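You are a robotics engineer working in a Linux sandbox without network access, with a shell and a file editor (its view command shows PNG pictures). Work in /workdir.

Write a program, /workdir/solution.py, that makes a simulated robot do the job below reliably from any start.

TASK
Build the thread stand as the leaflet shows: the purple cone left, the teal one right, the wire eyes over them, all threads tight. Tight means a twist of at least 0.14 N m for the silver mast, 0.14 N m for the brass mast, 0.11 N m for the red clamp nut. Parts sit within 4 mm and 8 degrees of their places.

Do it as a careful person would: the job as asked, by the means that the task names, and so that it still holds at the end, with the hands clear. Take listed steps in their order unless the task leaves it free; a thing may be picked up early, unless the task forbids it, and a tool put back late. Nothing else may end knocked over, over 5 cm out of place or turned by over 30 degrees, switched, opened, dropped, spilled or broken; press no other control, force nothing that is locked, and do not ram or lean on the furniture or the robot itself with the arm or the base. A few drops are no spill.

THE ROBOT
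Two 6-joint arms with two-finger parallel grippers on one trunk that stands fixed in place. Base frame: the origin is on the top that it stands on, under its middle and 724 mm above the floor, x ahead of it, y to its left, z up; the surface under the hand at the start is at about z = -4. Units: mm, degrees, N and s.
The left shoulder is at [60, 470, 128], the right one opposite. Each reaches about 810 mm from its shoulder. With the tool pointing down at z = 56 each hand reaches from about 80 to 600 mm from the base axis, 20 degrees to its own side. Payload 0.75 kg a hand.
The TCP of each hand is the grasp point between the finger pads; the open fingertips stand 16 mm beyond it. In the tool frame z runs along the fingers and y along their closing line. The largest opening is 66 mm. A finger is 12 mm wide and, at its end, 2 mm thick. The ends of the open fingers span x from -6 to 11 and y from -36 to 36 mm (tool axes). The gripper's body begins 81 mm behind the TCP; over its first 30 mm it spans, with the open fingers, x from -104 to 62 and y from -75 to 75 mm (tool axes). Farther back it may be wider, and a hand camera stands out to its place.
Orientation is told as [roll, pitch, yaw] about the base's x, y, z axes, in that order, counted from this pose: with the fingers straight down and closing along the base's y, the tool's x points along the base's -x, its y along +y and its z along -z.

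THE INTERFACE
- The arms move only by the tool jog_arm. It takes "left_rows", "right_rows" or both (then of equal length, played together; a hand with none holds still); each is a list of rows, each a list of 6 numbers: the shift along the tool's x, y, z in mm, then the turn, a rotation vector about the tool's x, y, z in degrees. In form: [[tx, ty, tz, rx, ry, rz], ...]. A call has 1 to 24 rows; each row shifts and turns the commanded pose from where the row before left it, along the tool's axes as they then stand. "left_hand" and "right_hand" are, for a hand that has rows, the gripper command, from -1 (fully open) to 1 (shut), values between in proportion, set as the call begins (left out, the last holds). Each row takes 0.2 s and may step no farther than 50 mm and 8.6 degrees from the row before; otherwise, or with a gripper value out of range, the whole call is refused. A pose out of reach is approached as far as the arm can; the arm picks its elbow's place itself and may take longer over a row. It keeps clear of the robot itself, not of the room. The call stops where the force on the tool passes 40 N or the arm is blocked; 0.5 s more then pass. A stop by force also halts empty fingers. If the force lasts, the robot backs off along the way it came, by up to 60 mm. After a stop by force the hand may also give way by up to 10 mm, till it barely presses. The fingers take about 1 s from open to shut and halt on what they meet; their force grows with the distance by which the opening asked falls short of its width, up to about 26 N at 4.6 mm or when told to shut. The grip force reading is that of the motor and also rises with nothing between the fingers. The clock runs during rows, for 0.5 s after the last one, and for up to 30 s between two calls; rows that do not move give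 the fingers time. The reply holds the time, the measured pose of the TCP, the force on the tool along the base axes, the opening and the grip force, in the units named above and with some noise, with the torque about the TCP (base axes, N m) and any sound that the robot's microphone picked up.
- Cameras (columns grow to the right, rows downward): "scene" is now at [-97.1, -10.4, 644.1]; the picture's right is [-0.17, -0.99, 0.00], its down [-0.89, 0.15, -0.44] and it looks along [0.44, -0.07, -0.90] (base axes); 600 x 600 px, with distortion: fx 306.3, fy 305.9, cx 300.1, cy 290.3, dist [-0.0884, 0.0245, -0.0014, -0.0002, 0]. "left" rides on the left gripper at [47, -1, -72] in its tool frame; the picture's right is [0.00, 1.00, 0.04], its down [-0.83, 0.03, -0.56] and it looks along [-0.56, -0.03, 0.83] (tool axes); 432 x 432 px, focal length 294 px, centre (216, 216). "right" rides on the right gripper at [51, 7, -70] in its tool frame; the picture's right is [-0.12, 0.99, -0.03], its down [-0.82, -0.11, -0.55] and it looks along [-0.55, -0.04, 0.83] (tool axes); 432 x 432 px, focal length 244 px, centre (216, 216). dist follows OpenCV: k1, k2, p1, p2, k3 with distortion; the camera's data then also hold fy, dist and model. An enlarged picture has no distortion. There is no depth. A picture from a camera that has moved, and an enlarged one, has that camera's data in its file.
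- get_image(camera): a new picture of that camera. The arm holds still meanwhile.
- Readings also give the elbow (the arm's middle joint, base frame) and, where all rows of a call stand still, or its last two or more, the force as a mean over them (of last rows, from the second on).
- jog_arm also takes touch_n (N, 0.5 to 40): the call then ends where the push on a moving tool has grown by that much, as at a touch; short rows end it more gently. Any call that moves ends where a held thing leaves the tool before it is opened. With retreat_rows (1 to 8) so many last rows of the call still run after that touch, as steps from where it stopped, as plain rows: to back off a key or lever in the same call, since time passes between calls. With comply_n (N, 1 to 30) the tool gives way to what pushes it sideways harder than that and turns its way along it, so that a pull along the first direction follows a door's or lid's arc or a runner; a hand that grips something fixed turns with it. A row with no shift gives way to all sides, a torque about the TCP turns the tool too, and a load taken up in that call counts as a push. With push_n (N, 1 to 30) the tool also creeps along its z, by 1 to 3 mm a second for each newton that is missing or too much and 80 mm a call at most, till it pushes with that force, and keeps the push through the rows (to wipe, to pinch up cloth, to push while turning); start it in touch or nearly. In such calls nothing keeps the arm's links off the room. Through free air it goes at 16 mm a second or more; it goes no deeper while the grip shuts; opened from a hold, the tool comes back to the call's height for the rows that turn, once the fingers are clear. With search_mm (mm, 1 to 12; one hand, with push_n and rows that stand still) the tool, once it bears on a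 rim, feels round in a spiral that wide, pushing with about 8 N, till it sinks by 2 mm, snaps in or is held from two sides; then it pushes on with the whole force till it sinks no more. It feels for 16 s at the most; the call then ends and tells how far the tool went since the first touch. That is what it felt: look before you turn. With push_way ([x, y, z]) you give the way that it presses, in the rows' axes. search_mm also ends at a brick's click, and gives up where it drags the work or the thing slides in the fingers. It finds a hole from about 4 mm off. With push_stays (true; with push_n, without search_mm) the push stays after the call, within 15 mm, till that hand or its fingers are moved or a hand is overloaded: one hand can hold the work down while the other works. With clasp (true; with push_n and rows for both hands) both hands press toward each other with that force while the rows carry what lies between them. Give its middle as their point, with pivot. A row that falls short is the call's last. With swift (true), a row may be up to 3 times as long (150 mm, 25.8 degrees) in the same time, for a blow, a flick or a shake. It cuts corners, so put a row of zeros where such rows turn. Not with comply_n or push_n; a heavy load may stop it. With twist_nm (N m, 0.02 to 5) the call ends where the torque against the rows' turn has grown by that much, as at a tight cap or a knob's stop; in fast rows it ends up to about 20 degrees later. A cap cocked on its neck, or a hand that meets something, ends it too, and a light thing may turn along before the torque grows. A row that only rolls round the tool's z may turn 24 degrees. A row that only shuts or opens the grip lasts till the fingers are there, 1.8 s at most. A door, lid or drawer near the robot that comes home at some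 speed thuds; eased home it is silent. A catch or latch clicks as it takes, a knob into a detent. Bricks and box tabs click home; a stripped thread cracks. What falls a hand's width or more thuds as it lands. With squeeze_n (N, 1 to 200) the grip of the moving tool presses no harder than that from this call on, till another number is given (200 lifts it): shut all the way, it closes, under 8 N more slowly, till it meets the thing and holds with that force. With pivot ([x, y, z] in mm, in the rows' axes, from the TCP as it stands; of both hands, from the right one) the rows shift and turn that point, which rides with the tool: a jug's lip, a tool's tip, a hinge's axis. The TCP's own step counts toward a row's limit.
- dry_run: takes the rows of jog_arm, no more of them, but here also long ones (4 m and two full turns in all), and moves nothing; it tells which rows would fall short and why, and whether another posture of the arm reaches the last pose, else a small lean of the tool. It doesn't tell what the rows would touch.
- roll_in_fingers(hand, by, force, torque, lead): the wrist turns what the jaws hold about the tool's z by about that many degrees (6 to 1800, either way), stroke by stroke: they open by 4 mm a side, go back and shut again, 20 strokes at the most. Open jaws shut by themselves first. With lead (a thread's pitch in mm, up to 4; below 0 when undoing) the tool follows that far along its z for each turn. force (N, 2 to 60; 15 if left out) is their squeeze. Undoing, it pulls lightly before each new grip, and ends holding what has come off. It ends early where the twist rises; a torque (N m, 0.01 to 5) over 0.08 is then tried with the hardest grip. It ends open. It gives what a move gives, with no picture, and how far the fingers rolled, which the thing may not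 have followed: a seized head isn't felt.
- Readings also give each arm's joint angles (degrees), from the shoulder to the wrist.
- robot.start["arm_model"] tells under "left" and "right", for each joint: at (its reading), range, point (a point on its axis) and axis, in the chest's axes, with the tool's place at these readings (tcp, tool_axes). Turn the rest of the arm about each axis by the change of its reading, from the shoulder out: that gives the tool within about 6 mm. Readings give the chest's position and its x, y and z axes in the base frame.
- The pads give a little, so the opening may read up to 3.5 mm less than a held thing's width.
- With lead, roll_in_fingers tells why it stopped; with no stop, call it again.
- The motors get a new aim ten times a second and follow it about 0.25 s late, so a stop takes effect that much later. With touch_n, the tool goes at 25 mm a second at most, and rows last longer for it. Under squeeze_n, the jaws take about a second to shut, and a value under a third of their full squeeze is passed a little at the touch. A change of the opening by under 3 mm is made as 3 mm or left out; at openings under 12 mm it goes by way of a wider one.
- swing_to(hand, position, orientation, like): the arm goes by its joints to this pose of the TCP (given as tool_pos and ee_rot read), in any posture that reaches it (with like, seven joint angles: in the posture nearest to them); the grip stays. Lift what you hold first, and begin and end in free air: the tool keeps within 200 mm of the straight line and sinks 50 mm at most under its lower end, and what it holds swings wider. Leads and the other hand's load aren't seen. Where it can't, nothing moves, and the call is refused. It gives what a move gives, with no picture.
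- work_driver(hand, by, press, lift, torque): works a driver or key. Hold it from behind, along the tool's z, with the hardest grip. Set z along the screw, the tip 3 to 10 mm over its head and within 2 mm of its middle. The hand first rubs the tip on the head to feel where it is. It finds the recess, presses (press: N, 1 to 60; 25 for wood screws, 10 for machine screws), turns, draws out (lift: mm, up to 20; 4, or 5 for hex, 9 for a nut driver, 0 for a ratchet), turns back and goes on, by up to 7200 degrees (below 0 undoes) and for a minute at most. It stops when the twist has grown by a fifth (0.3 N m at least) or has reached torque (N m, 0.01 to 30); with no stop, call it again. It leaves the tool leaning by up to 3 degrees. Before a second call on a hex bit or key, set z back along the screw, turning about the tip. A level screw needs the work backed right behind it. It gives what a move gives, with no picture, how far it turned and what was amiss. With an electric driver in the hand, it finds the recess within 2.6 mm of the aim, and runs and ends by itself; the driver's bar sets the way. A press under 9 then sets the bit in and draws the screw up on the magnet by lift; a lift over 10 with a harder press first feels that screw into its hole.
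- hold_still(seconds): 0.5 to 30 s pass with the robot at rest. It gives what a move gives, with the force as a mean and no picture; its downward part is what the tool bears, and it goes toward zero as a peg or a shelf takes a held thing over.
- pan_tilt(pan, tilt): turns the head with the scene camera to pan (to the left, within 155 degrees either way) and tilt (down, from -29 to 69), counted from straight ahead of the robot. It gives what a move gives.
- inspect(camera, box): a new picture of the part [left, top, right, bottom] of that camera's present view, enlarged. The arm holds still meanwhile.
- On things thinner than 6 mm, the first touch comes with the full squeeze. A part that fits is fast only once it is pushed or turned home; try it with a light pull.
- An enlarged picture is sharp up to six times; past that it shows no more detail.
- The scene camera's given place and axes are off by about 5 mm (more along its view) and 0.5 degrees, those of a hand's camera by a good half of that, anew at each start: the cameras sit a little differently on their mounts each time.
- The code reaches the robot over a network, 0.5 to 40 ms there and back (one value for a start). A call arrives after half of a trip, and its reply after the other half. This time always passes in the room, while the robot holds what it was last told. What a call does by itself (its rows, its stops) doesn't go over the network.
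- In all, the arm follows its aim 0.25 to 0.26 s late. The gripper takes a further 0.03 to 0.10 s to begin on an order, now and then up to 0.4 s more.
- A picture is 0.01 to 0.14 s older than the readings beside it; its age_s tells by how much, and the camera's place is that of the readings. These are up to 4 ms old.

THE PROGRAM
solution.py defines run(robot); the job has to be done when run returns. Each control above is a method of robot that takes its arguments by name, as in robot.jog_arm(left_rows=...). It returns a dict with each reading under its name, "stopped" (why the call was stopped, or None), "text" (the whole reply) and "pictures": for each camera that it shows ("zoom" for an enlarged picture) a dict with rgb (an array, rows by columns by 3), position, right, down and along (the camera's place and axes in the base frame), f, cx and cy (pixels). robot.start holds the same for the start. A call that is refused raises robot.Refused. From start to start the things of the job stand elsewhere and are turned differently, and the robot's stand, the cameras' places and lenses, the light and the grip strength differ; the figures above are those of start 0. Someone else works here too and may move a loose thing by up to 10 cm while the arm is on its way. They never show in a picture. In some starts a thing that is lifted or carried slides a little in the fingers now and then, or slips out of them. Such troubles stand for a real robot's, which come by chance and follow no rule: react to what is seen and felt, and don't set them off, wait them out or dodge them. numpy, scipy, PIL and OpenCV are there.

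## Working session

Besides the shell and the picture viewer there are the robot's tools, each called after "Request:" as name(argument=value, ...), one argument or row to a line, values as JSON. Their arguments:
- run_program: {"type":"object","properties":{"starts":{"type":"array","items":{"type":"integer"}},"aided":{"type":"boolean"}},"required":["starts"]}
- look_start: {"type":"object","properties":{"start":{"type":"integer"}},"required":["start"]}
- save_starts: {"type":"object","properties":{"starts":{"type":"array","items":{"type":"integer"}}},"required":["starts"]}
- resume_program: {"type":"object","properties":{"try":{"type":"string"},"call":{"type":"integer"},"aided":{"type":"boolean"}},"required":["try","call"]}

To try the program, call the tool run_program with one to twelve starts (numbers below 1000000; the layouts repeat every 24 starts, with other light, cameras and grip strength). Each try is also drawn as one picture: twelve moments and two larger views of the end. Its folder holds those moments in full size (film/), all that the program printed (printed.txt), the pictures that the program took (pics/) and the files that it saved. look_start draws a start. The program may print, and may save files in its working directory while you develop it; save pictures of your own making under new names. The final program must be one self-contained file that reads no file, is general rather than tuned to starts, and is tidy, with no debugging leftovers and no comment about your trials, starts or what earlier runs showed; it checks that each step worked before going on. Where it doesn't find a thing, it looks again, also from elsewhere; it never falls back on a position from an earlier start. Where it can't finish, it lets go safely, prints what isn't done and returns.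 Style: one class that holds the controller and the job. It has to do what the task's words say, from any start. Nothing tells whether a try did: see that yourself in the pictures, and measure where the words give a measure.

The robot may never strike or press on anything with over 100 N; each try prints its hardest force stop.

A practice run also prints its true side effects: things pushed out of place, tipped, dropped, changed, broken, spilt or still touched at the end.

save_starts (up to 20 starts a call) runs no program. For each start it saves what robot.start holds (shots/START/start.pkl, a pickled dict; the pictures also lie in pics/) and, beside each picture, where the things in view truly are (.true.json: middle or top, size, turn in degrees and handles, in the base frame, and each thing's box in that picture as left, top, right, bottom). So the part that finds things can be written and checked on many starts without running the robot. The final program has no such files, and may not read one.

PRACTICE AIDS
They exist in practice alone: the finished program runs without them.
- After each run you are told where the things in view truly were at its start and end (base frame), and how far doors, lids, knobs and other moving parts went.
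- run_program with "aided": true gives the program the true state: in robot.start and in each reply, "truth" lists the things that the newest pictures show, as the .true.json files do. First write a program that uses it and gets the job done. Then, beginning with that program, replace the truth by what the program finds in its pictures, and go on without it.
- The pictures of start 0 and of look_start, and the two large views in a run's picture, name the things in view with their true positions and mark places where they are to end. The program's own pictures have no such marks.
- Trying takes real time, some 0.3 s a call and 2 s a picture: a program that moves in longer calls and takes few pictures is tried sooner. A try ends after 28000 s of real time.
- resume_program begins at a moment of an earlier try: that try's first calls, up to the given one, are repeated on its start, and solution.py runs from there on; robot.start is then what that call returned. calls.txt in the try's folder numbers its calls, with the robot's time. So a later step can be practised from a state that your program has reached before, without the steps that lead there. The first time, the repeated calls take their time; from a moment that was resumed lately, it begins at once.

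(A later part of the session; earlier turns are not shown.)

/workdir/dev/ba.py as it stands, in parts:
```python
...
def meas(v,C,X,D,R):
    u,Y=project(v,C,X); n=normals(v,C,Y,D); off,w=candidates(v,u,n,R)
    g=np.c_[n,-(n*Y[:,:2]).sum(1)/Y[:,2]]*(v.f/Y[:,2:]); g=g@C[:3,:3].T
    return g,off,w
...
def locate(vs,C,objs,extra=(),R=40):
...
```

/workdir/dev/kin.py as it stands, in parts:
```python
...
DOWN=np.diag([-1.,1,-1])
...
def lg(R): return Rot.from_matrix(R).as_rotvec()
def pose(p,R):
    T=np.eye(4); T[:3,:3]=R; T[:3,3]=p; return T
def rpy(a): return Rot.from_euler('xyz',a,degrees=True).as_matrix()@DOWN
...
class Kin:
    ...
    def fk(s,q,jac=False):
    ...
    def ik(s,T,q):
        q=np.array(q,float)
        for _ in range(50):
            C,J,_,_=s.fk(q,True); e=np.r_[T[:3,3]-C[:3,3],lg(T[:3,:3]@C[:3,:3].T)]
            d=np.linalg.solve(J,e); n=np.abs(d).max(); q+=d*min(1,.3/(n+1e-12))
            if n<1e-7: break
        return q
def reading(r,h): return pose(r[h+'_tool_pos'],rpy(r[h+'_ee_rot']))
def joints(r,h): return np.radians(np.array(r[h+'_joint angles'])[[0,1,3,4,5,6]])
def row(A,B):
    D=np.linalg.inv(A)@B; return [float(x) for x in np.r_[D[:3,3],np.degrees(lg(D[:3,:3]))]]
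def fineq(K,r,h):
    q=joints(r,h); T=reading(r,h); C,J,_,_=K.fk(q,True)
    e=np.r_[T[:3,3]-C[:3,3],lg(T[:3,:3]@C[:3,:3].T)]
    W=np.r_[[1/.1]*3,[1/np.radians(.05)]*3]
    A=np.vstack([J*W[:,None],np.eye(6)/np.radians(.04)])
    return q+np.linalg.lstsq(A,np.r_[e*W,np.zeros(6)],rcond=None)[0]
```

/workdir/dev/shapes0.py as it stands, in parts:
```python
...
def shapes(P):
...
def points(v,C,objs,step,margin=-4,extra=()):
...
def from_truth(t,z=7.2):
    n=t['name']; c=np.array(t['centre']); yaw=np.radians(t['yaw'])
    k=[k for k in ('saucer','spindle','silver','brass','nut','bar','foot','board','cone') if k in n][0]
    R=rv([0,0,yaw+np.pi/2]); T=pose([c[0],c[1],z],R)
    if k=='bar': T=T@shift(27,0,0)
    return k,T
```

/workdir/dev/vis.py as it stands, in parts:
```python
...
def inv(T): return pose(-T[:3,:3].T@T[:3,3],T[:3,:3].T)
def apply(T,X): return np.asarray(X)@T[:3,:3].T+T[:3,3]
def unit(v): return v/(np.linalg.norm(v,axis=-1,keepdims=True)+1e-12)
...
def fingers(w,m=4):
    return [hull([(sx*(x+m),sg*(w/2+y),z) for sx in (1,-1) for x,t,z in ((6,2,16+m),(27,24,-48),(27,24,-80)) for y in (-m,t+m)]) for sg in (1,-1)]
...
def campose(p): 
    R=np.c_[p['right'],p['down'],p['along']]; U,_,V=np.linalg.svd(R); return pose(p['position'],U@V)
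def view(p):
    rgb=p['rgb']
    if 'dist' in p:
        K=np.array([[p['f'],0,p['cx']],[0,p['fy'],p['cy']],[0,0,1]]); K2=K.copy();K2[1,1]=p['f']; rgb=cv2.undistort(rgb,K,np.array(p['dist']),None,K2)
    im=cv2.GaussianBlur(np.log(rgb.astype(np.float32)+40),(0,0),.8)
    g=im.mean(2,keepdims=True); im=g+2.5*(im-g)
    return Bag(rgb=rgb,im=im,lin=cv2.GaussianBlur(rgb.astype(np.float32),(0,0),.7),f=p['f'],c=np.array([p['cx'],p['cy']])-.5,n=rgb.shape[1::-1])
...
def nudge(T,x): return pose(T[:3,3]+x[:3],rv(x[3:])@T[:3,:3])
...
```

View /workdir/pics/m.png

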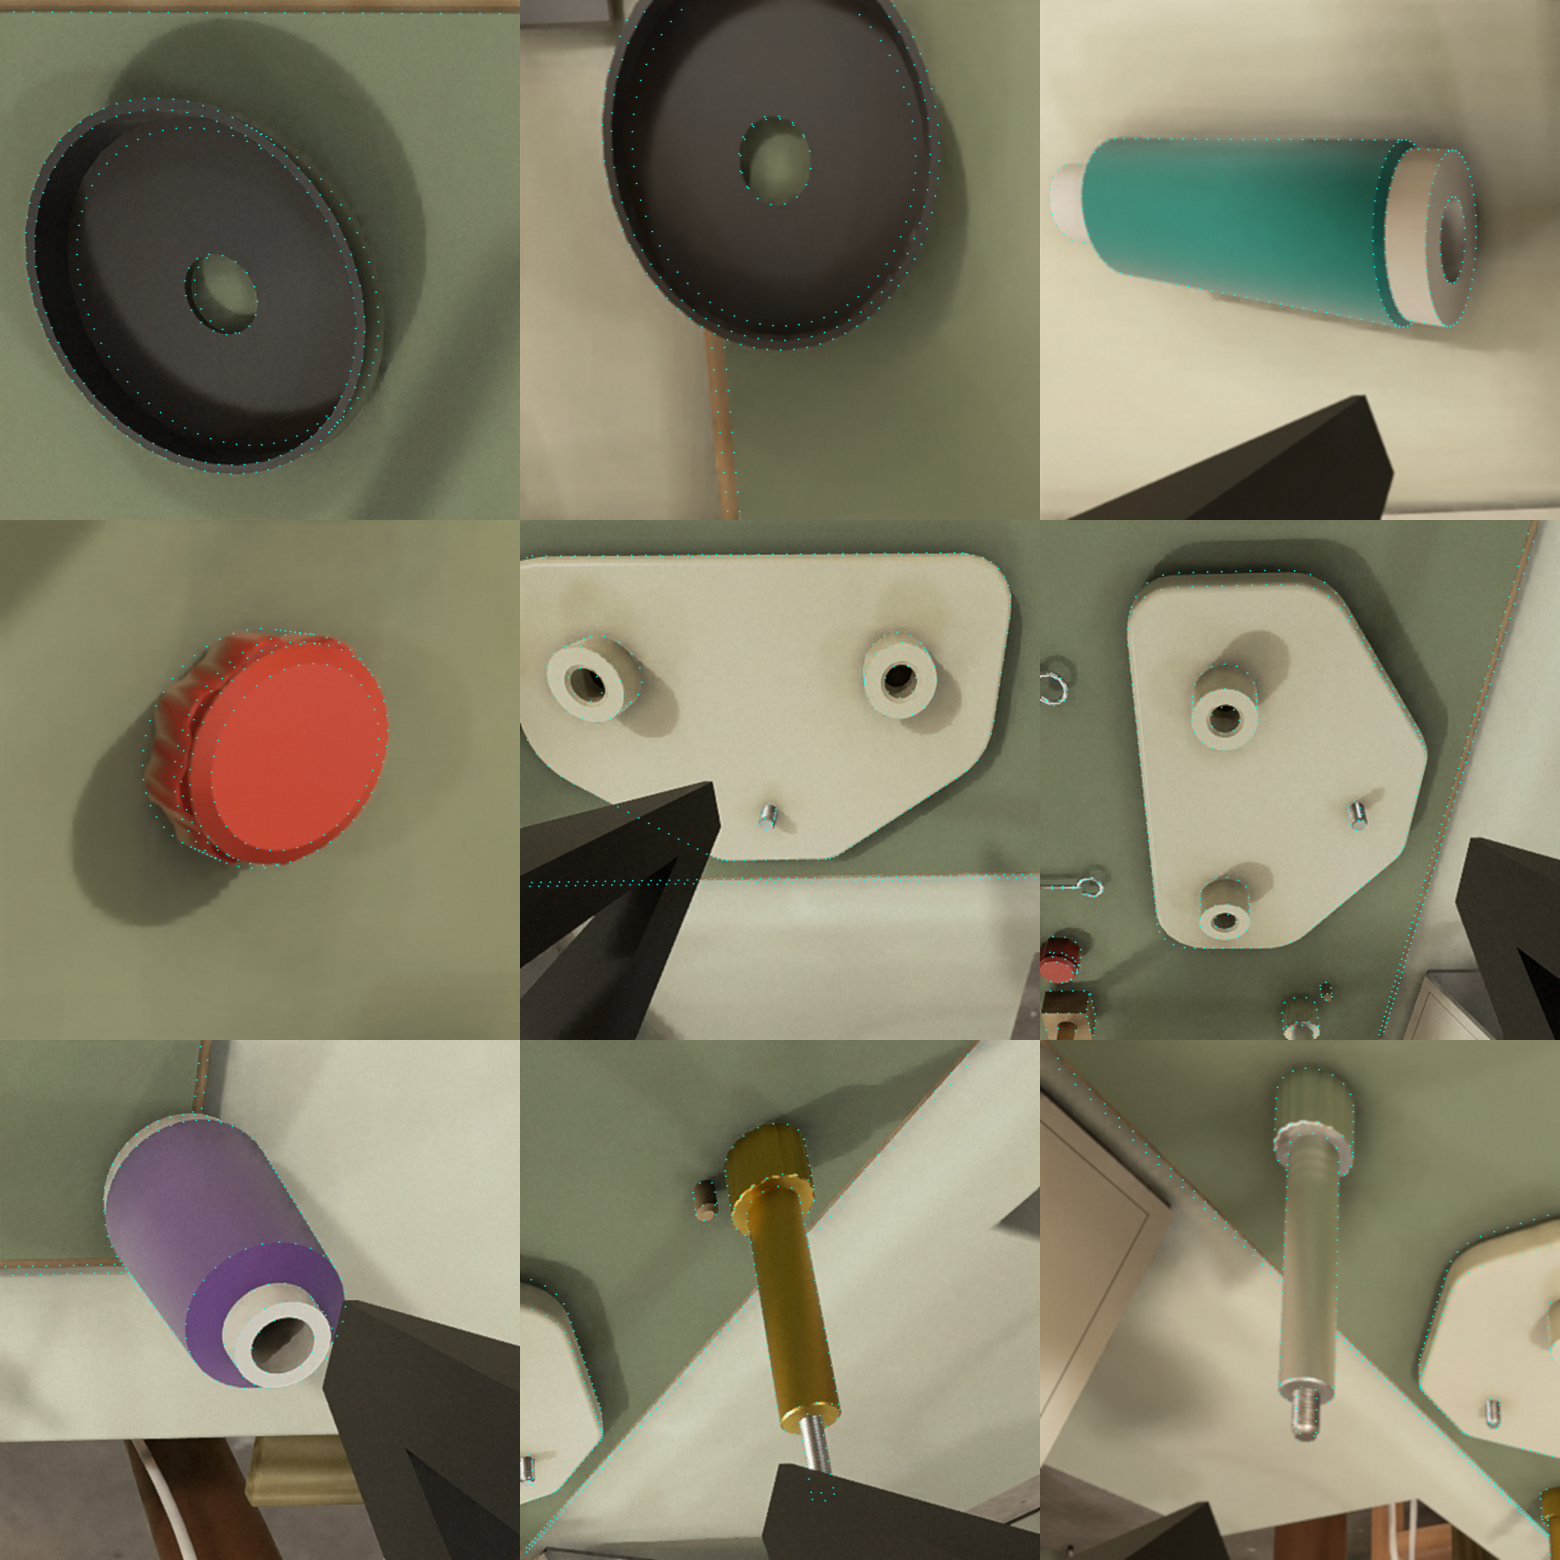

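```bash
cd /workdir; cat > solution.py <<'EOF'
import sys; sys.path.insert(0,'/workdir/dev')
from kin import *
import pickle, time
def run(robot):
    log=[]; rng=np.random.default_rng(1)
    K={h:Kin(robot.start['arm_model'][h]) for h in ('left','right')}
    def go(h,p,o):
        try: return robot.swing_to(hand=h,position=list(map(float,p)),orientation=list(map(float,o)))
        except robot.Refused as e: print('refused')
    r=go('left',[300,480,260],[0,0,0]); r=go('right',[250,-560,260],[0,0,0])
    g=robot.get_image(camera='scene'); truth=g['truth']+robot.start['truth']
    for h,sg in (('left',1),('right',-1)):
        n=0
        while n<36:
            p=rng.uniform([190,-60,200],[320,200,300])*[1,sg,1]+[0,-30,0]; o=rng.uniform([-20,-45,-10],[20,15,150])*[1,1,-sg]
            try: q=K[h].ik(pose(p,rpy(o)),joints(r,h))
            except Exception: continue
            if np.abs(K[h].fk(q)-pose(p,rpy(o))).max()>.01 or (q<K[h].rng[:,0]+.1).any() or (q>K[h].rng[:,1]-.1).any() or q[2]<.4 or q[4]<.3: continue
            r2=go(h,p,o)
            if not r2: continue
            r2.pop('pictures',0); n+=1
            log.append((h,q,r,r2,[robot.get_image(camera=h)['pictures'][h],robot.inspect(camera=h,box=[108,0,324,216])['pictures']['zoom']])); r=r2
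        r=go(h,[250,sg*520,260],[0,0,0])
    pickle.dump((robot.start,truth,log),open('log.pkl','wb'))
EOF
```

```text
(no output)
```

Request:
run_program(
  starts=[0,3],
  aided=true,
)

```text
start 0: the program ran to its end; ended at 135 s after 221 calls; force stops 0; side effects: none; picture: runs/008_start0/film.png
truly, at the start (base frame, mm): thread guide bar middle [148.0, -37.0, 13.0], turned 90.0 degrees; wooden spindle middle [150.0, 135.0, 67.0], turned 101.0 degrees; cone saucer middle [173.0, 233.0, 14.0], turned 70.0 degrees; purple serger cone middle [346.0, 271.0, 58.0], turned -178.0 degrees; wooden spindle middle [148.0, -208.0, 67.0], turned -121.0 degrees; cone saucer middle [189.0, -335.0, 14.0], turned 56.0 degrees; teal serger cone middle [276.0, -439.0, 15.0], turned 159.0 degrees; silver mast middle [304.0, -214.0, 65.0], turned 180.0 degrees; brass mast middle [333.0, 130.0, 66.0], turned -40.0 degrees; red clamp nut middle [151.0, -153.0, 16.0], turned 109.0 degrees; thread stand foot middle [280.0, -38.0, 24.0], turned -90.0 degrees; thread stand parts board middle [235.0, -37.0, 11.0], turned -90.0 degrees; leaflet middle [479.0, -399.0, 128.0], turned -90.0 degrees; iron heat dial middle [735.0, -36.0, 233.0], turned to 0.0 degrees (shut 0.0, open 270.0); iron middle [735.0, -21.0, 230.0], turned -90.0 degrees
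truly, at the end (base frame, mm): thread guide bar middle [148.0, -37.0, 13.0], turned 90.0 degrees; wooden spindle middle [150.0, 135.0, 67.0], turned 101.0 degrees; cone saucer middle [173.0, 233.0, 14.0], turned 70.0 degrees; purple serger cone middle [346.0, 271.0, 58.0], turned -178.0 degrees; wooden spindle middle [148.0, -208.0, 67.0], turned -121.0 degrees; cone saucer middle [189.0, -335.0, 14.0], turned 56.0 degrees; teal serger cone middle [276.0, -439.0, 15.0], turned 159.0 degrees; silver mast middle [304.0, -214.0, 65.0], turned 180.0 degrees; brass mast middle [333.0, 130.0, 66.0], turned -40.0 degrees; red clamp nut middle [151.0, -153.0, 16.0], turned 109.0 degrees; orange t-shirt middle [252.0, -704.0, 21.0], its own corners (two of the hem, then the upper outer ends) [[270.0, -712.0, -3.0], [236.0, -653.0, -3.0], [215.0, -616.0, 1.0], [318.0, -777.0, -4.0]], the middle of its top edge [252.0, -589.0, -3.0], 24% lying open; leaflet middle [479.0, -399.0, 128.0], turned -90.0 degrees
truly, parts that move: iron heat dial turns from 0 (shut) to 270 (open) degrees: 0 at the start, 0 to 0 on the way, 0 at the end

start 3: the program ran to its end; ended at 131 s after 221 calls; force stops 0; side effects: none; picture: runs/008_start3/film.png
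truly, at the start (base frame, mm): thread guide bar middle [126.0, -18.0, 9.0], turned 96.0 degrees; wooden spindle middle [109.0, 149.0, 63.0], turned 112.0 degrees; cone saucer middle [187.0, 152.0, 10.0], turned -102.0 degrees; purple serger cone middle [288.0, 209.0, 54.0], turned 111.0 degrees; wooden spindle middle [134.0, -197.0, 63.0], turned 145.0 degrees; cone saucer middle [189.0, -333.0, 10.0], turned 106.0 degrees; teal serger cone middle [295.0, -323.0, 54.0], turned -93.0 degrees; silver mast middle [290.0, -183.0, 62.0], turned 44.0 degrees; brass mast middle [269.0, 160.0, 63.0], turned -72.0 degrees; red clamp nut middle [209.0, -196.0, 12.0], turned -170.0 degrees; thread stand foot middle [254.0, -15.0, 20.0], turned -86.0 degrees; thread stand parts board middle [208.0, -18.0, 7.0], turned -86.0 degrees; leaflet middle [486.0, -354.0, 124.0], turned -84.0 degrees; iron heat dial middle [706.0, 23.0, 227.0], turned to 0.0 degrees (shut 0.0, open 270.0); iron middle [705.0, 38.0, 224.0], turned -86.0 degrees
truly, at the end (base frame, mm): thread guide bar middle [126.0, -18.0, 9.0], turned 96.0 degrees; wooden spindle middle [109.0, 149.0, 63.0], turned 112.0 degrees; cone saucer middle [187.0, 152.0, 10.0], turned -102.0 degrees; purple serger cone middle [288.0, 209.0, 54.0], turned 111.0 degrees; wooden spindle middle [134.0, -197.0, 63.0], turned 145.0 degrees; cone saucer middle [189.0, -333.0, 10.0], turned 106.0 degrees; teal serger cone middle [295.0, -323.0, 54.0], turned -93.0 degrees; silver mast middle [290.0, -183.0, 62.0], turned 44.0 degrees; brass mast middle [269.0, 160.0, 63.0], turned -72.0 degrees; red clamp nut middle [209.0, -196.0, 12.0], turned -170.0 degrees; orange t-shirt middle [278.0, -681.0, 17.0], its own corners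 (two of the hem, then the upper outer ends) [[296.0, -687.0, -7.0], [258.0, -631.0, -7.0], [234.0, -597.0, -3.0], [349.0, -748.0, -8.0]], the middle of its top edge [269.0, -566.0, -7.0], 24% lying open; leaflet middle [486.0, -354.0, 124.0], turned -84.0 degrees
truly, parts that move: iron heat dial turns from 0 (shut) to 270 (open) degrees: 0 at the start, 0 to 0 on the way, 0 at the end
```

```bash
cd /workdir/dev; ls -l --time-style=full-iso ../runs/00[89]*/log.pkl ../runs/00[89]*/solution.py; cat > k1.py <<'EOF'
from ba import *
from kin import *
import sys,copy
P,O,_=pickle.load(open('ba.pkl','rb'))
def scaled(sh,s):
    out=copy.deepcopy(sh)
    for o in out:
        o.p=o.p*s; o.at=pose(o.at[:3,3]*s,o.at[:3,:3])
        if not o.round: o.z=(o.z[0]*s,o.z[1]*s); o.planes[:,3]*=s
    return out
run=sys.argv[1]
st,truth,log=pickle.load(open(f'/workdir/runs/{run}/log.pkl','rb'))
S=shapes(P)
if not run.endswith('start0'):
    th=[t for t in st['truth'] if 'iron' not in t['name'] and 'leaf' not in t['name'] and 'size' in t]
    b=[t for t in th if 'board' in t['name']][0]; s=b['size'][0]/629
    O=[list(from_truth(t,t['foot_top_z'][0] if t is not b else th[0]['foot_top_z'][0])) for t in th]; S={k:scaled(v,s) for k,v in S.items()}
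sts=[]
for h,q,r0,r,ps in log:
    vs=[view(p) for p in ps]; C0=campose(ps[0]); M=inv(C0)@reading(r,h)
    C,qq,cov=locate(vs,C0,[(S[k],T) for k,T in O],[(fingers(66),C0@M)])
    sts.append(Bag(h=h,q=q,r0=r0,r=r,vs=vs,C=C,C0=C0,M=M))
for R in (6,6,4,4,3,3):
    n=6*len(O)+6*len(sts); H=np.diag(1/np.r_[np.tile([.2,.2,.02,.002,.002,.01],len(O)),np.tile([10,10,10,.1,.1,.1],len(sts))]**2); b=np.zeros(n)
    for i,(k,T) in enumerate(O):
        if k in('foot','board'): H[6*i+3,6*i+3]=H[6*i+4,6*i+4]=1e12
    for si,s in enumerate(sts):
        Z=[]
        for v in s.vs:
            X,D,rec=points(v,s.C,[(S[k],T) for k,T in O],5,-4,[(fingers(66),s.C@s.M)])
            if not len(X): continue
            g,off,w=meas(v,s.C,X,D,R); J=np.zeros((len(X),n)); c=6*len(O)+6*si
            J[:,c:c+6]=-np.c_[g,np.cross(X-s.C[:3,3],g)]; o=0
            for i,j,N,idx in rec:
                sl=slice(o,o+len(idx)); o+=len(idx); J[sl,6*i:6*i+6]=np.c_[g[sl],np.cross(X[sl]-O[i][1][:3,3],g[sl])]
            sg=R/3; p=w*np.exp(-.5*(off/sg)**2); z=p.sum(1); W=z/(z+.15); Z+=list(W); H+=(J.T*W)@J; b+=J.T@(W*(p*off).sum(1)/(z+1e-9))
        s.qual=np.mean(Z)
    x=np.linalg.solve(H,b)
    for i,o in enumerate(O): o[1]=nudge(o[1],x[6*i:][:6])
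    for i,s in enumerate(sts): c=6*len(O)+6*i; s.C=nudge(s.C,x[c:][:6]); s.cov=np.linalg.inv(H[c:c+6,c:c+6])
for s in sts: del s.vs
pickle.dump((st['arm_model'],sts),open(f'k_{run}.pkl','wb'))
print(np.array([s.qual for s in sts]))
EOF
export OMP_NUM_THREADS=1; python3 k1.py 008_start0 & python3 k1.py 009_start3; wait
```

```text
-rw-r--r-- 1 agent agent 83176380 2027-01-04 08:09:19.032255037 +0000 ../runs/008_start0/log.pkl
-rw-r--r-- 1 agent agent     1330 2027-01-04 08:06:49.737242611 +0000 ../runs/008_start0/solution.py
-rw-r--r-- 1 agent agent 83182058 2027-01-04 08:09:25.628255278 +0000 ../runs/008_start3/log.pkl
-rw-r--r-- 1 agent agent     1330 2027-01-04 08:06:56.212418125 +0000 ../runs/008_start3/solution.py
[0.81 0.79 0.82 0.83 0.81 0.83 0.82 0.82 0.81 0.84 0.82 0.8  0.83 0.82 0.82 0.82 0.8  0.82 0.82 0.84 0.72 0.8  0.83 0.81 0.81 0.76 0.83 0.75 0.78 0.78 0.84 0.82 0.78 0.82 0.82 0.81 0.82 0.81 0.81
 0.81 0.78 0.77 0.8  0.83 0.78 0.77 0.8  0.82 0.81 0.8  0.83 0.79 0.78 0.77 0.79 0.79 0.77 0.77 0.8  0.8  0.81 0.83 0.8  0.81 0.77 0.82 0.79 0.79 0.79 0.82 0.78 0.82]Traceback (most recent call last):
  File "/workdir/dev/k1.py", line 12, in <module>
    st,truth,log=pickle.load(open(f'/workdir/runs/{run}/log.pkl','rb'))
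                             ~~~~^^^^^^^^^^^^^^^^^^^^^^^^^^^^^^^^^^^^^
FileNotFoundError: [Errno 2] No such file or directory: '/workdir/runs/009_start3/log.pkl'
```

```bash
cd /workdir/dev; export OMP_NUM_THREADS=1; python3 k1.py 008_start3 >/dev/null; cat > k2.py <<'EOF'
from vis import *
from kin import *
import pickle
np.set_printoptions(precision=2,suppress=True,linewidth=200)
def skew(v): return np.cross(np.eye(3),v)
for run in ('008_start0','008_start3'):
    am,sts=pickle.load(open(f'k_{run}.pkl','rb'))
    for h in ('left','right'):
        K=Kin(am[h]); F=[];E=[];W=[]
        for s in sts:
            if s.h!=h: continue
            q=fineq(K,s.r,h); T,J,A,Pj=K.fk(q,True); c=s.C0[:3,3]
            J=np.vstack([np.cross(A,c-Pj).T,A.T])*np.pi/180
            e=np.r_[s.C[:3,3]-c,lg(s.C[:3,:3]@s.C0[:3,:3].T)]
            Rt=T[:3,:3]; mount=np.block([[Rt,0*Rt],[0*Rt,Rt*np.pi/180]])
            ms=[(1,.8,(Pj[1]+2*Pj[2])/3),(2,.75,(Pj[2]*.4+.6*Pj[4])),(5,.7,apply(T,[-8,0,-110]))]
            tau=np.array([sum(np.cross(p-Pj[i],[0,0,-9.81*m])@A[i] for j,m,p in ms if j>=i)/1000 for i in range(6)])
            sg=np.sign(q-joints(s.r0,h))
            f=dict(off=J,mount=mount,flex=(J*tau)[:,1:5],back=J*sg,gain=J*(q-K.at),gs=(J*np.tanh(tau/.02))[:,3:],base=np.block([[np.eye(3),-skew(c-Pj[0])[:,:2]*np.pi/180],[np.zeros((3,3)),np.eye(3)[:,:2]*np.pi/180]]),
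              link=np.vstack([np.c_[unit(Pj[2]-Pj[1]),unit(Pj[4]-Pj[2])],np.zeros((3,2))]),quad=J*(q-K.at)**2)
            F.append(f);E.append(e);W.append(np.linalg.cholesky(np.linalg.inv(s.cov*4+np.diag(np.r_[[.2]*3,[np.radians(.05)]*3]**2))).T)
        print(run,h)
        for ks in (['off','mount'],['off','mount','flex'],['off','mount','back'],['off','mount','gs'],['off','mount','flex','back','gs'],['off','mount','flex','back','gs','gain'],['off','mount','flex','back','gs','base','link'],['off','mount','flex','back','gs','gain','base','link','quad']):
            A=np.array([np.hstack([f[k] for k in ks]) for f in F]); w=np.ones(len(A))
            for it in range(5):
                AA=np.vstack([a*Wi@Ai for a,Wi,Ai in zip(w,W,A)]); b=np.concatenate([a*Wi@e for a,Wi,e in zip(w,W,E)])
                x=np.linalg.solve(AA.T@AA+np.eye(A.shape[2])/25,AA.T@b); res=np.array(E)-A@x
                m=np.array([np.linalg.norm(Wi@r) for Wi,r in zip(W,res)]); w=1/np.sqrt(1+(m/np.median(m)/1.5)**2)
            print('  ',ks[2:],'chi %.1f'%np.median(m),np.median(np.abs(res),0)*1.48*[1,1,1,57.3,57.3,57.3])
            if len(ks) in(5,6,7):
                o=0;out=[]
                for k in ks: n=F[0][k].shape[1]; out+=[k,x[o:o+n]]; o+=n
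                print('        ',*(out if len(ks)==5 else out[10:]))
EOF
python3 k2.py
```

```text
008_start0 left
   [] chi 4.6 [1.55 1.4  1.32 0.19 0.24 0.08]
   ['flex'] chi 3.9 [1.4  1.48 1.08 0.16 0.24 0.1 ]
   ['back'] chi 4.2 [1.31 1.28 0.95 0.22 0.27 0.08]
   ['gs'] chi 4.5 [1.49 1.4  1.36 0.16 0.27 0.06]
   ['flex', 'back', 'gs'] chi 3.6 [1.26 1.33 1.   0.16 0.24 0.09]
         off [ 0.73  1.21 -1.03 -3.05  0.98  0.18] mount [-1.43  0.7  -2.22  0.01  0.15  0.31] flex [-0.04  0.11 -0.58 -0.18] back [-0.03 -0.01  0.01 -0.04 -0.01 -0.05] gs [-0.    0.01  0.11]
   ['flex', 'back', 'gs', 'gain'] chi 3.3 [1.05 0.98 1.08 0.16 0.21 0.09]
         gain [-0.4  -0.12  0.24  0.16  0.12 -0.07]
   ['flex', 'back', 'gs', 'base', 'link'] chi 2.4 [0.71 0.68 0.46 0.18 0.19 0.09]
         base [ 3.26 -1.96  0.39  0.24 -0.28] link [0.41 0.84]
   ['flex', 'back', 'gs', 'gain', 'base', 'link', 'quad'] chi 2.3 [0.67 0.79 0.45 0.17 0.19 0.08]
008_start0 right
   [] chi 3.8 [0.87 0.74 0.73 0.14 0.21 0.07]
   ['flex'] chi 3.4 [0.83 0.84 0.56 0.16 0.16 0.06]
   ['back'] chi 3.3 [0.98 0.65 0.63 0.14 0.21 0.07]
   ['gs'] chi 3.9 [0.9  0.63 0.75 0.16 0.19 0.09]
   ['flex', 'back', 'gs'] chi 3.3 [0.89 0.65 0.57 0.15 0.17 0.06]
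         off [ 0.26 -0.52  1.48  0.55 -1.46 -1.73] mount [-2.76 -2.2  -3.46  0.38  0.22 -2.4 ] flex [ 0.04 -0.26 -0.15 -0.15] back [ 0.02 -0.02 -0.02 -0.01 -0.04 -0.02] gs [ 0.04 -0.    0.07]
   ['flex', 'back', 'gs', 'gain'] chi 3.2 [0.82 0.58 0.51 0.11 0.19 0.06]
         gain [ 0.21 -1.24  0.03 -0.96 -0.25  0.02]
   ['flex', 'back', 'gs', 'base', 'link'] chi 1.7 [0.45 0.42 0.37 0.08 0.12 0.04]
         base [-4.68 -1.38  2.39 -0.08 -0.1 ] link [-0.09  1.02]
   ['flex', 'back', 'gs', 'gain', 'base', 'link', 'quad'] chi 1.7 [0.52 0.43 0.38 0.09 0.11 0.05]/workdir/dev/ba.py:21: RuntimeWarning: Mean of empty slice.
  a0=unit(np.r_[(u.mean(0)-v.c)/v.f,1]); a1=unit(np.r_[(u.mean(0)+d*k-v.c)/v.f,1]); best=(s,C2@pose([0,0,0],rv(np.cross(a1,a0))))
numpy/_core/_methods.py:136: RuntimeWarning: invalid value encountered in divide
  ret = um.true_divide(
numpy/linalg/_linalg.py:2431: RuntimeWarning: invalid value encountered in det
  r = _umath_linalg.det(a, signature=signature)
Traceback (most recent call last):
  File "/workdir/dev/k1.py", line 21, in <module>
    C,qq,cov=locate(vs,C0,[(S[k],T) for k,T in O],[(fingers(66),C0@M)])
             ~~~~~~^^^^^^^^^^^^^^^^^^^^^^^^^^^^^^^^^^^^^^^^^^^^^^^^^^^^
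  File "/workdir/dev/ba.py", line 29, in locate
    H0=np.diag(1/np.r_[[5.]*3,[.03]*3]**2); e=np.r_[C0[:3,3]-C[:3,3],lg(C0[:3,:3]@C[:3,:3].T)]
                                                                     ~~^^^^^^^^^^^^^^^^^^^^^^
  File "/workdir/dev/kin.py", line 5, in lg
    def lg(R): return Rot.from_matrix(R).as_rotvec()
                      ~~~~~~~~~~~~~~~^^^
  File "scipy/spatial/transform/_rotation.pyx", line 1159, in scipy.spatial.transform._rotation.Rotation.from_matrix
numpy.linalg.LinAlgError: SVD did not converge
Traceback (most recent call last):
  File "/workdir/dev/k2.py", line 7, in <module>
    am,sts=pickle.load(open(f'k_{run}.pkl','rb'))
                       ~~~~^^^^^^^^^^^^^^^^^^^^^
FileNotFoundError: [Errno 2] No such file or directory: 'k_008_start3.pkl'
```

```bash
cd /workdir/dev; export OMP_NUM_THREADS=1; python3 - <<'EOF'
s=open('k1.py').read()
s=s.replace("    C,qq,cov=locate(vs,C0,[(S[k],T) for k,T in O],[(fingers(66),C0@M)])","    try: C,qq,cov=locate(vs,C0,[(S[k],T) for k,T in O],[(fingers(66),C0@M)])\n    except Exception: continue")
open('k1.py','w').write(s)
s=open('k2.py').read()
s=s.replace("            F.append(f)","""            Rs=[np.eye(3)]
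            for i in range(6): Rs.append(Rs[-1]@rv(K.ax[i]*(q[i]-K.at[i])))
            f['lp']=np.hstack([np.vstack([Rs[i],np.zeros((3,3))]) for i in range(1,6)])
            f['lr']=np.hstack([np.vstack([-skew(c-Pj[i])@Rs[i],Rs[i]]) for i in range(1,6)])*np.pi/180
            f['h2']=np.hstack([J*np.sin(2*q),J*np.cos(2*q)]); f['h1']=np.hstack([J*np.sin(q),J*np.cos(q)])
            f['lag']=J*np.degrees(s.q-q)
            F.append(f)""")
a=s.index("for ks in ("); b=s.index("\n",a)
s=s[:a]+"for ks in [['off','mount','flex','base']+k for k in ([],['link'],['lp'],['lr'],['h1'],['h2'],['back','gs'],['lag'],['back','gs','lp','lr','h1'])]:"+s[b:]
s=s.replace("np.eye(A.shape[2])/25","np.diag(np.concatenate([np.ones(F[0][k].shape[1])/np.array(dict(mount=[3,3,3,.3,.3,.3],base=[3,3,3,.5,.5]).get(k,2))**2 for k in ks]))").replace("len(ks) in(5,6,7)","len(ks)==6").replace("out if len(ks)==5 else out[10:]","out").replace("ks[2:]","ks[4:]")
open('k3.py','w').write(s)
EOF
python3 k1.py 008_start3 >/dev/null 2>&1; python3 k3.py
```

```text
008_start0 left
   [] chi 2.5 [0.67 0.73 0.57 0.15 0.19 0.09]
   ['link'] chi 2.5 [0.67 0.6  0.57 0.17 0.2  0.09]
   ['lp'] chi 2.5 [0.96 0.58 0.56 0.15 0.21 0.08]
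   ['lr'] chi 2.1 [0.89 0.63 0.56 0.14 0.17 0.09]
   ['h1'] chi 2.3 [0.65 0.65 0.54 0.16 0.2  0.09]
   ['h2'] chi 2.4 [0.57 0.65 0.53 0.17 0.2  0.09]
   ['back', 'gs'] chi 2.3 [0.69 0.71 0.5  0.16 0.19 0.09]
         off [ 0.8   0.29  0.83 -2.81  0.93 -0.04] mount [-0.62  0.54 -1.29  0.06  0.   -0.  ] flex [-0.   -0.21 -0.23  0.21] base [ 3.45 -2.53  0.85  0.24 -0.27] back [ 0.01 -0.01 -0.   -0.02 -0.01 -0.02] gs [ 0.02  0.   -0.05]
   ['lag'] chi 2.4 [0.73 0.73 0.51 0.16 0.2  0.09]
   ['back', 'gs', 'lp', 'lr', 'h1'] chi 2.1 [0.9  0.64 0.43 0.12 0.16 0.08]
008_start0 right
   [] chi 1.9 [0.5  0.43 0.35 0.08 0.13 0.05]
   ['link'] chi 1.9 [0.51 0.38 0.36 0.08 0.13 0.05]
   ['lp'] chi 1.8 [0.54 0.39 0.37 0.08 0.12 0.06]
   ['lr'] chi 1.9 [0.53 0.47 0.37 0.07 0.13 0.04]
   ['h1'] chi 1.8 [0.55 0.46 0.44 0.07 0.13 0.06]
   ['h2'] chi 1.9 [0.52 0.46 0.45 0.08 0.13 0.06]
   ['back', 'gs'] chi 1.9 [0.5  0.47 0.41 0.07 0.12 0.04]
         off [-0.13  0.31  1.14  0.53 -1.54 -4.38] mount [-3.   -0.91 -2.24  0.2   0.16 -0.09] flex [-0.01 -0.3   0.03  0.36] base [-4.31 -1.03  2.34 -0.06 -0.11] back [ 0.02 -0.01 -0.01 -0.   -0.   -0.01] gs [0.01 0.   0.01]
   ['lag'] chi 1.9 [0.47 0.47 0.42 0.07 0.13 0.04]
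   ['back', 'gs', 'lp', 'lr', 'h1'] chi 1.7 [0.52 0.39 0.34 0.06 0.11 0.04]
008_start3 left
   [] chi 2.3 [0.48 0.61 1.03 0.14 0.15 0.07]
   ['link'] chi 2.2 [0.49 0.61 1.   0.14 0.14 0.07]
   ['lp'] chi 2.1 [0.52 0.63 0.85 0.11 0.16 0.06]
   ['lr'] chi 2.1 [0.57 0.66 1.01 0.1  0.14 0.06]
   ['h1'] chi 2.1 [0.52 0.52 0.95 0.13 0.14 0.05]
   ['h2'] chi 2.0 [0.48 0.54 0.99 0.13 0.15 0.05]
   ['back', 'gs'] chi 2.0 [0.5  0.54 1.1  0.13 0.16 0.06]
         off [ 0.32  0.38  0.09 -1.03 -1.76  2.92] mount [ 5.06 -0.47 -4.83  0.1  -0.14 -0.06] flex [-0.01 -0.14  0.13  0.3 ] base [-7.57 -0.85  0.61 -0.08  0.02] back [ 0.   -0.   -0.02 -0.02 -0.03 -0.01] gs [-0.    0.   -0.05]
   ['lag'] chi 2.2 [0.53 0.57 1.03 0.14 0.13 0.05]
   ['back', 'gs', 'lp', 'lr', 'h1'] chi 1.9 [0.6  0.48 0.96 0.11 0.15 0.03]
008_start3 right
   [] chi 2.1 [0.5  0.51 0.51 0.11 0.12 0.07]
   ['link'] chi 1.9 [0.52 0.32 0.5  0.1  0.11 0.06]
   ['lp'] chi 2.0 [0.56 0.3  0.46 0.09 0.1  0.06]
   ['lr'] chi 2.0 [0.52 0.41 0.5  0.09 0.1  0.06]
   ['h1'] chi 2.0 [0.45 0.39 0.49 0.1  0.12 0.06]
   ['h2'] chi 1.9 [0.46 0.38 0.49 0.09 0.12 0.05]
   ['back', 'gs'] chi 1.8 [0.52 0.46 0.51 0.1  0.12 0.05]
         off [-0.8   0.27  1.07  2.58 -2.78  2.85] mount [ 1.31  0.28 -3.79 -0.07 -0.01  0.06] flex [ 0.   -0.38  0.18  0.36] base [-11.68  -1.54   0.94   0.35  -0.  ] back [ 0.02 -0.01 -0.01 -0.01 -0.   -0.01] gs [ 0.02  0.04 -0.  ]
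   ['lag'] chi 2.0 [0.48 0.51 0.5  0.1  0.12 0.05]
   ['back', 'gs', 'lp', 'lr', 'h1'] chi 1.6 [0.5  0.39 0.31 0.08 0.09 0.06]
```

```bash
cd /workdir; cat > solution.py <<'EOF'
import sys; sys.path.insert(0,'/workdir/dev')
from kin import *
import pickle, time
def run(robot):
    log=[]
    K={h:Kin(robot.start['arm_model'][h]) for h in ('left','right')}
    cmd={}
    for h,p in (('left',[280,100,240]),('right',[300,-130,240])):
        r=robot.swing_to(hand=h,position=p,orientation=[0,0,0]); cmd[h]=pose(p,DOWN)
    q={h:K[h].ik(cmd[h],joints(r,h)) for h in K}
    def step(tag,d=np.zeros(6),dz=0,n=1,z=0):
        rows={h+'_rows':[] for h in K}
        for h in K:
            for _ in range(n):
                T=K[h].fk(q[h]+np.radians(d)/n); T[2,3]+=dz/n; q[h]=K[h].ik(T,q[h]); rows[h+'_rows'].append(row(cmd[h],T)); cmd[h]=T
            rows[h+'_rows']+=[[0]*6]*z
        r=robot.jog_arm(**rows); r.pop('pictures')
        log.append((tag,{h:q[h].copy() for h in K},r))
    for _ in range(2): step('zero')
    for _ in range(8): step('dz5',dz=-5)
    for _ in range(3): step('zero')
    for _ in range(8): step('dz5slow',dz=-5,n=5)
    step('up',dz=80,n=4)
    for _ in range(2): step('zero')
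    for _ in range(8): step('dz5+z',dz=-5,z=3)
    for _ in range(12): step('wrist',np.array([0,0,0,1,1,0])*.12)
    for _ in range(12): step('dz1',dz=-1)
    pickle.dump((robot.start,log),open('log.pkl','wb'))
EOF
cat > dev/a1.py <<'EOF'
from kin import *
import pickle,glob
np.set_printoptions(precision=2,suppress=True,linewidth=200,formatter={'float':lambda x:'%5.2f'%x})
st,log=pickle.load(open(sorted(glob.glob('/workdir/runs/*/log.pkl'))[-1],'rb'))
K={h:Kin(st['arm_model'][h]) for h in ('left','right')}
for i,(tag,q,r) in enumerate(log):
    h='right'; T=reading(r,h); C=K[h].fk(q[h])
    print(tag.ljust(7),np.degrees(fineq(K[h],r,h)-q[h]),(T-C)[:3,3])
EOF
```

```text
(no output)
```

Request:
run_program(
  starts=[3],
  aided=true,
)

```text
start 3: the program ran to its end; ended at 54 s after 58 calls; force stops 0; side effects: none; picture: runs/009_start3/film.png
truly, at the start (base frame, mm): thread guide bar middle [126.0, -18.0, 9.0], turned 96.0 degrees; wooden spindle middle [109.0, 149.0, 63.0], turned 112.0 degrees; cone saucer middle [187.0, 152.0, 10.0], turned -102.0 degrees; purple serger cone middle [288.0, 209.0, 54.0], turned 111.0 degrees; wooden spindle middle [134.0, -197.0, 63.0], turned 145.0 degrees; cone saucer middle [189.0, -333.0, 10.0], turned 106.0 degrees; teal serger cone middle [295.0, -323.0, 54.0], turned -93.0 degrees; silver mast middle [290.0, -183.0, 62.0], turned 44.0 degrees; brass mast middle [269.0, 160.0, 63.0], turned -72.0 degrees; red clamp nut middle [209.0, -196.0, 12.0], turned -170.0 degrees; thread stand foot middle [254.0, -15.0, 20.0], turned -86.0 degrees; thread stand parts board middle [208.0, -18.0, 7.0], turned -86.0 degrees; leaflet middle [486.0, -354.0, 124.0], turned -84.0 degrees; iron heat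 dial middle [706.0, 23.0, 227.0], turned to 0.0 degrees (shut 0.0, open 270.0); iron middle [705.0, 38.0, 224.0], turned -86.0 degrees
truly, at the end (base frame, mm): thread guide bar middle [126.0, -18.0, 9.0], turned 96.0 degrees; wooden spindle middle [109.0, 149.0, 63.0], turned 112.0 degrees; cone saucer middle [187.0, 152.0, 10.0], turned -102.0 degrees; purple serger cone middle [288.0, 209.0, 54.0], turned 111.0 degrees; wooden spindle middle [134.0, -197.0, 63.0], turned 145.0 degrees; cone saucer middle [189.0, -333.0, 10.0], turned 106.0 degrees; teal serger cone middle [295.0, -323.0, 54.0], turned -93.0 degrees; silver mast middle [290.0, -183.0, 62.0], turned 44.0 degrees; brass mast middle [269.0, 160.0, 63.0], turned -72.0 degrees; red clamp nut middle [209.0, -196.0, 12.0], turned -170.0 degrees; thread stand foot middle [254.0, -15.0, 20.0], turned -86.0 degrees; thread stand parts board middle [208.0, -18.0, 7.0], turned -86.0 degrees; leaflet middle [486.0, -354.0, 124.0], turned -84.0 degrees; iron middle [705.0, 38.0, 224.0], turned -86.0 degrees; iron heat dial middle [706.0, 23.0, 227.0], turned to 0.0 degrees (shut 0.0, open 270.0)
truly, parts that move: iron heat dial turns from 0 (shut) to 270 (open) degrees: 0 at the start, 0 to 0 on the way, 0 at the end
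```

```bash
cd /workdir/dev; python3 a1.py
```

```text
zero    [ 0.00  0.28  0.09 -0.04  0.19 -0.32] [-0.10 -0.40 -2.40]
zero    [ 0.00  0.28  0.09 -0.04  0.19 -0.32] [-0.10 -0.40 -2.40]
dz5     [ 0.02  0.38  0.02 -0.01  0.15 -0.31] [-0.10  0.10 -2.90]
dz5     [ 0.01  0.42  0.16 -0.03  0.13 -0.32] [-0.10 -0.20 -3.90]
dz5     [-0.00  0.47  0.35 -0.03  0.04 -0.32] [-0.20 -0.50 -5.30]
dz5     [-0.03  0.50  0.20 -0.02  0.08 -0.33] [ 0.20 -0.30 -4.70]
dz5     [ 0.03  0.49 -0.00 -0.03  0.18 -0.31] [-0.00  0.20 -3.50]
dz5     [-0.02  0.50  0.16 -0.02  0.10 -0.33] [-0.00 -0.30 -4.50]
dz5     [-0.03  0.45 -0.00  0.01  0.18 -0.33] [ 0.10 -0.10 -3.20]
dz5     [-0.03  0.43 -0.00 -0.00  0.11 -0.33] [ 0.20 -0.00 -3.10]
zero    [-0.03  0.44  0.01 -0.00  0.10 -0.33] [ 0.20 -0.00 -3.20]
zero    [-0.03  0.44  0.01 -0.00  0.10 -0.33] [ 0.20 -0.00 -3.20]
zero    [-0.03  0.44  0.01 -0.00  0.10 -0.33] [ 0.20 -0.00 -3.20]
dz5slow [-0.05  0.34  0.12 -0.00  0.16 -0.33] [-0.10 -0.70 -3.10]
dz5slow [-0.04  0.35  0.01  0.00  0.16 -0.29] [ 0.10 -0.30 -2.60]
dz5slow [-0.01  0.38 -0.01 -0.01  0.21 -0.28] [-0.20 -0.30 -2.70]
dz5slow [-0.05  0.34  0.11  0.00  0.08 -0.29] [-0.10 -0.60 -3.00]
dz5slow [-0.05  0.28  0.17  0.01  0.18 -0.30] [-0.40 -1.10 -2.90]
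dz5slow [-0.04  0.16  0.27  0.00  0.07 -0.29] [-0.60 -1.20 -2.60]
dz5slow [-0.02  0.26  0.31 -0.01  0.06 -0.28] [-0.70 -1.20 -3.50]
dz5slow [-0.02  0.20  0.23 -0.00  0.10 -0.22] [-0.70 -1.10 -2.60]
up      [ 0.02  1.03  1.22 -0.03 -0.26 -0.32] [-0.60 -0.80 -13.80]
zero    [ 0.01  1.03  1.13 -0.04 -0.16 -0.32] [-0.60 -0.90 -13.40]
zero    [ 0.01  1.03  1.13 -0.04 -0.16 -0.32] [-0.60 -0.90 -13.40]
dz5+z   [ 0.00  1.08  0.33 -0.02 -0.02 -0.32] [ 0.60  0.70 -9.50]
dz5+z   [ 0.02  1.14  0.26 -0.03  0.07 -0.21] [ 0.40  0.70 -9.60]
dz5+z   [-0.00  1.18  0.31 -0.04  0.09 -0.22] [ 0.50  0.40 -10.20]
dz5+z   [-0.03  1.18  0.43 -0.02 -0.09 -0.23] [ 0.60  0.30 -10.80]
dz5+z   [ 0.01  1.22  0.04 -0.04  0.17 -0.21] [ 0.60  0.80 -9.10]
dz5+z   [-0.01  1.20 -0.15 -0.02  0.24 -0.22] [ 0.90  1.00 -7.90]
dz5+z   [ 0.01  1.21  0.11 -0.04  0.14 -0.21] [ 0.40  0.50 -9.40]
dz5+z   [-0.01  1.14 -0.20 -0.01  0.21 -0.22] [ 0.90  1.00 -7.30]
wrist   [-0.03  1.12  0.02 -0.13  0.00 -0.23] [ 1.18  0.60 -8.20]
wrist   [-0.04  1.13  0.04 -0.25 -0.01 -0.23] [ 1.57  0.30 -8.40]
wrist   [-0.03  1.13  0.28 -0.38 -0.16 -0.23] [ 1.75 -0.20 -9.61]
wrist   [-0.02  1.17  0.25 -0.13  0.35 -0.24] [ 0.03 -1.10 -9.71]
wrist   [-0.05  1.15  0.28 -0.21  0.18 -0.25] [ 0.71 -0.90 -9.72]
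wrist   [-0.04  1.15  0.28 -0.35  0.08 -0.24] [ 1.20 -0.80 -9.73]
wrist   [-0.04  1.14  0.29 -0.47 -0.03 -0.25] [ 1.78 -0.80 -9.74]
wrist   [-0.01  1.12  0.30 -0.00 -0.06 -0.21] [ 0.26  0.20 -9.66]
wrist   [-0.03  1.12  0.30 -0.10 -0.18 -0.21] [ 0.84  0.30 -9.67]
wrist   [-0.03  1.13  0.28 -0.23  0.01 -0.22] [ 0.93 -0.40 -9.59]
wrist   [-0.03  1.13  0.28 -0.35 -0.11 -0.22] [ 1.51 -0.30 -9.61]
wrist   [-0.03  1.15  0.31 -0.08  0.36 -0.23] [-0.21 -1.20 -9.83]
dz1     [-0.00  1.13  0.15 -0.08  0.27 -0.21] [ 0.09 -0.40 -8.83]
dz1     [-0.02  1.12  0.12 -0.09  0.24 -0.21] [ 0.39 -0.30 -8.63]
dz1     [-0.00  1.15  0.09 -0.08  0.31 -0.20] [ 0.19 -0.30 -8.73]
dz1     [-0.01  1.15 -0.10 -0.06  0.40 -0.20] [ 0.39  0.00 -7.73]
dz1     [ 0.00  1.09  0.03 -0.06  0.32 -0.19] [ 0.09 -0.20 -7.93]
dz1     [-0.03  1.07  0.26 -0.07  0.21 -0.21] [-0.01 -0.80 -9.03]
dz1     [-0.01  1.06  0.09 -0.10  0.22 -0.19] [ 0.29 -0.30 -8.03]
dz1     [-0.03  1.02  0.26 -0.05  0.13 -0.20] [ 0.09 -0.50 -8.63]
dz1     [-0.02  1.00  0.10 -0.07  0.24 -0.19] [ 0.19 -0.30 -7.63]
dz1     [-0.03  1.01  0.19 -0.05  0.19 -0.19] [ 0.09 -0.40 -8.23]
dz1     [-0.01  0.99  0.03 -0.07  0.29 -0.18] [ 0.19 -0.20 -7.23]
dz1     [-0.03  0.96  0.02 -0.06  0.30 -0.18] [ 0.19 -0.40 -7.03]
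```

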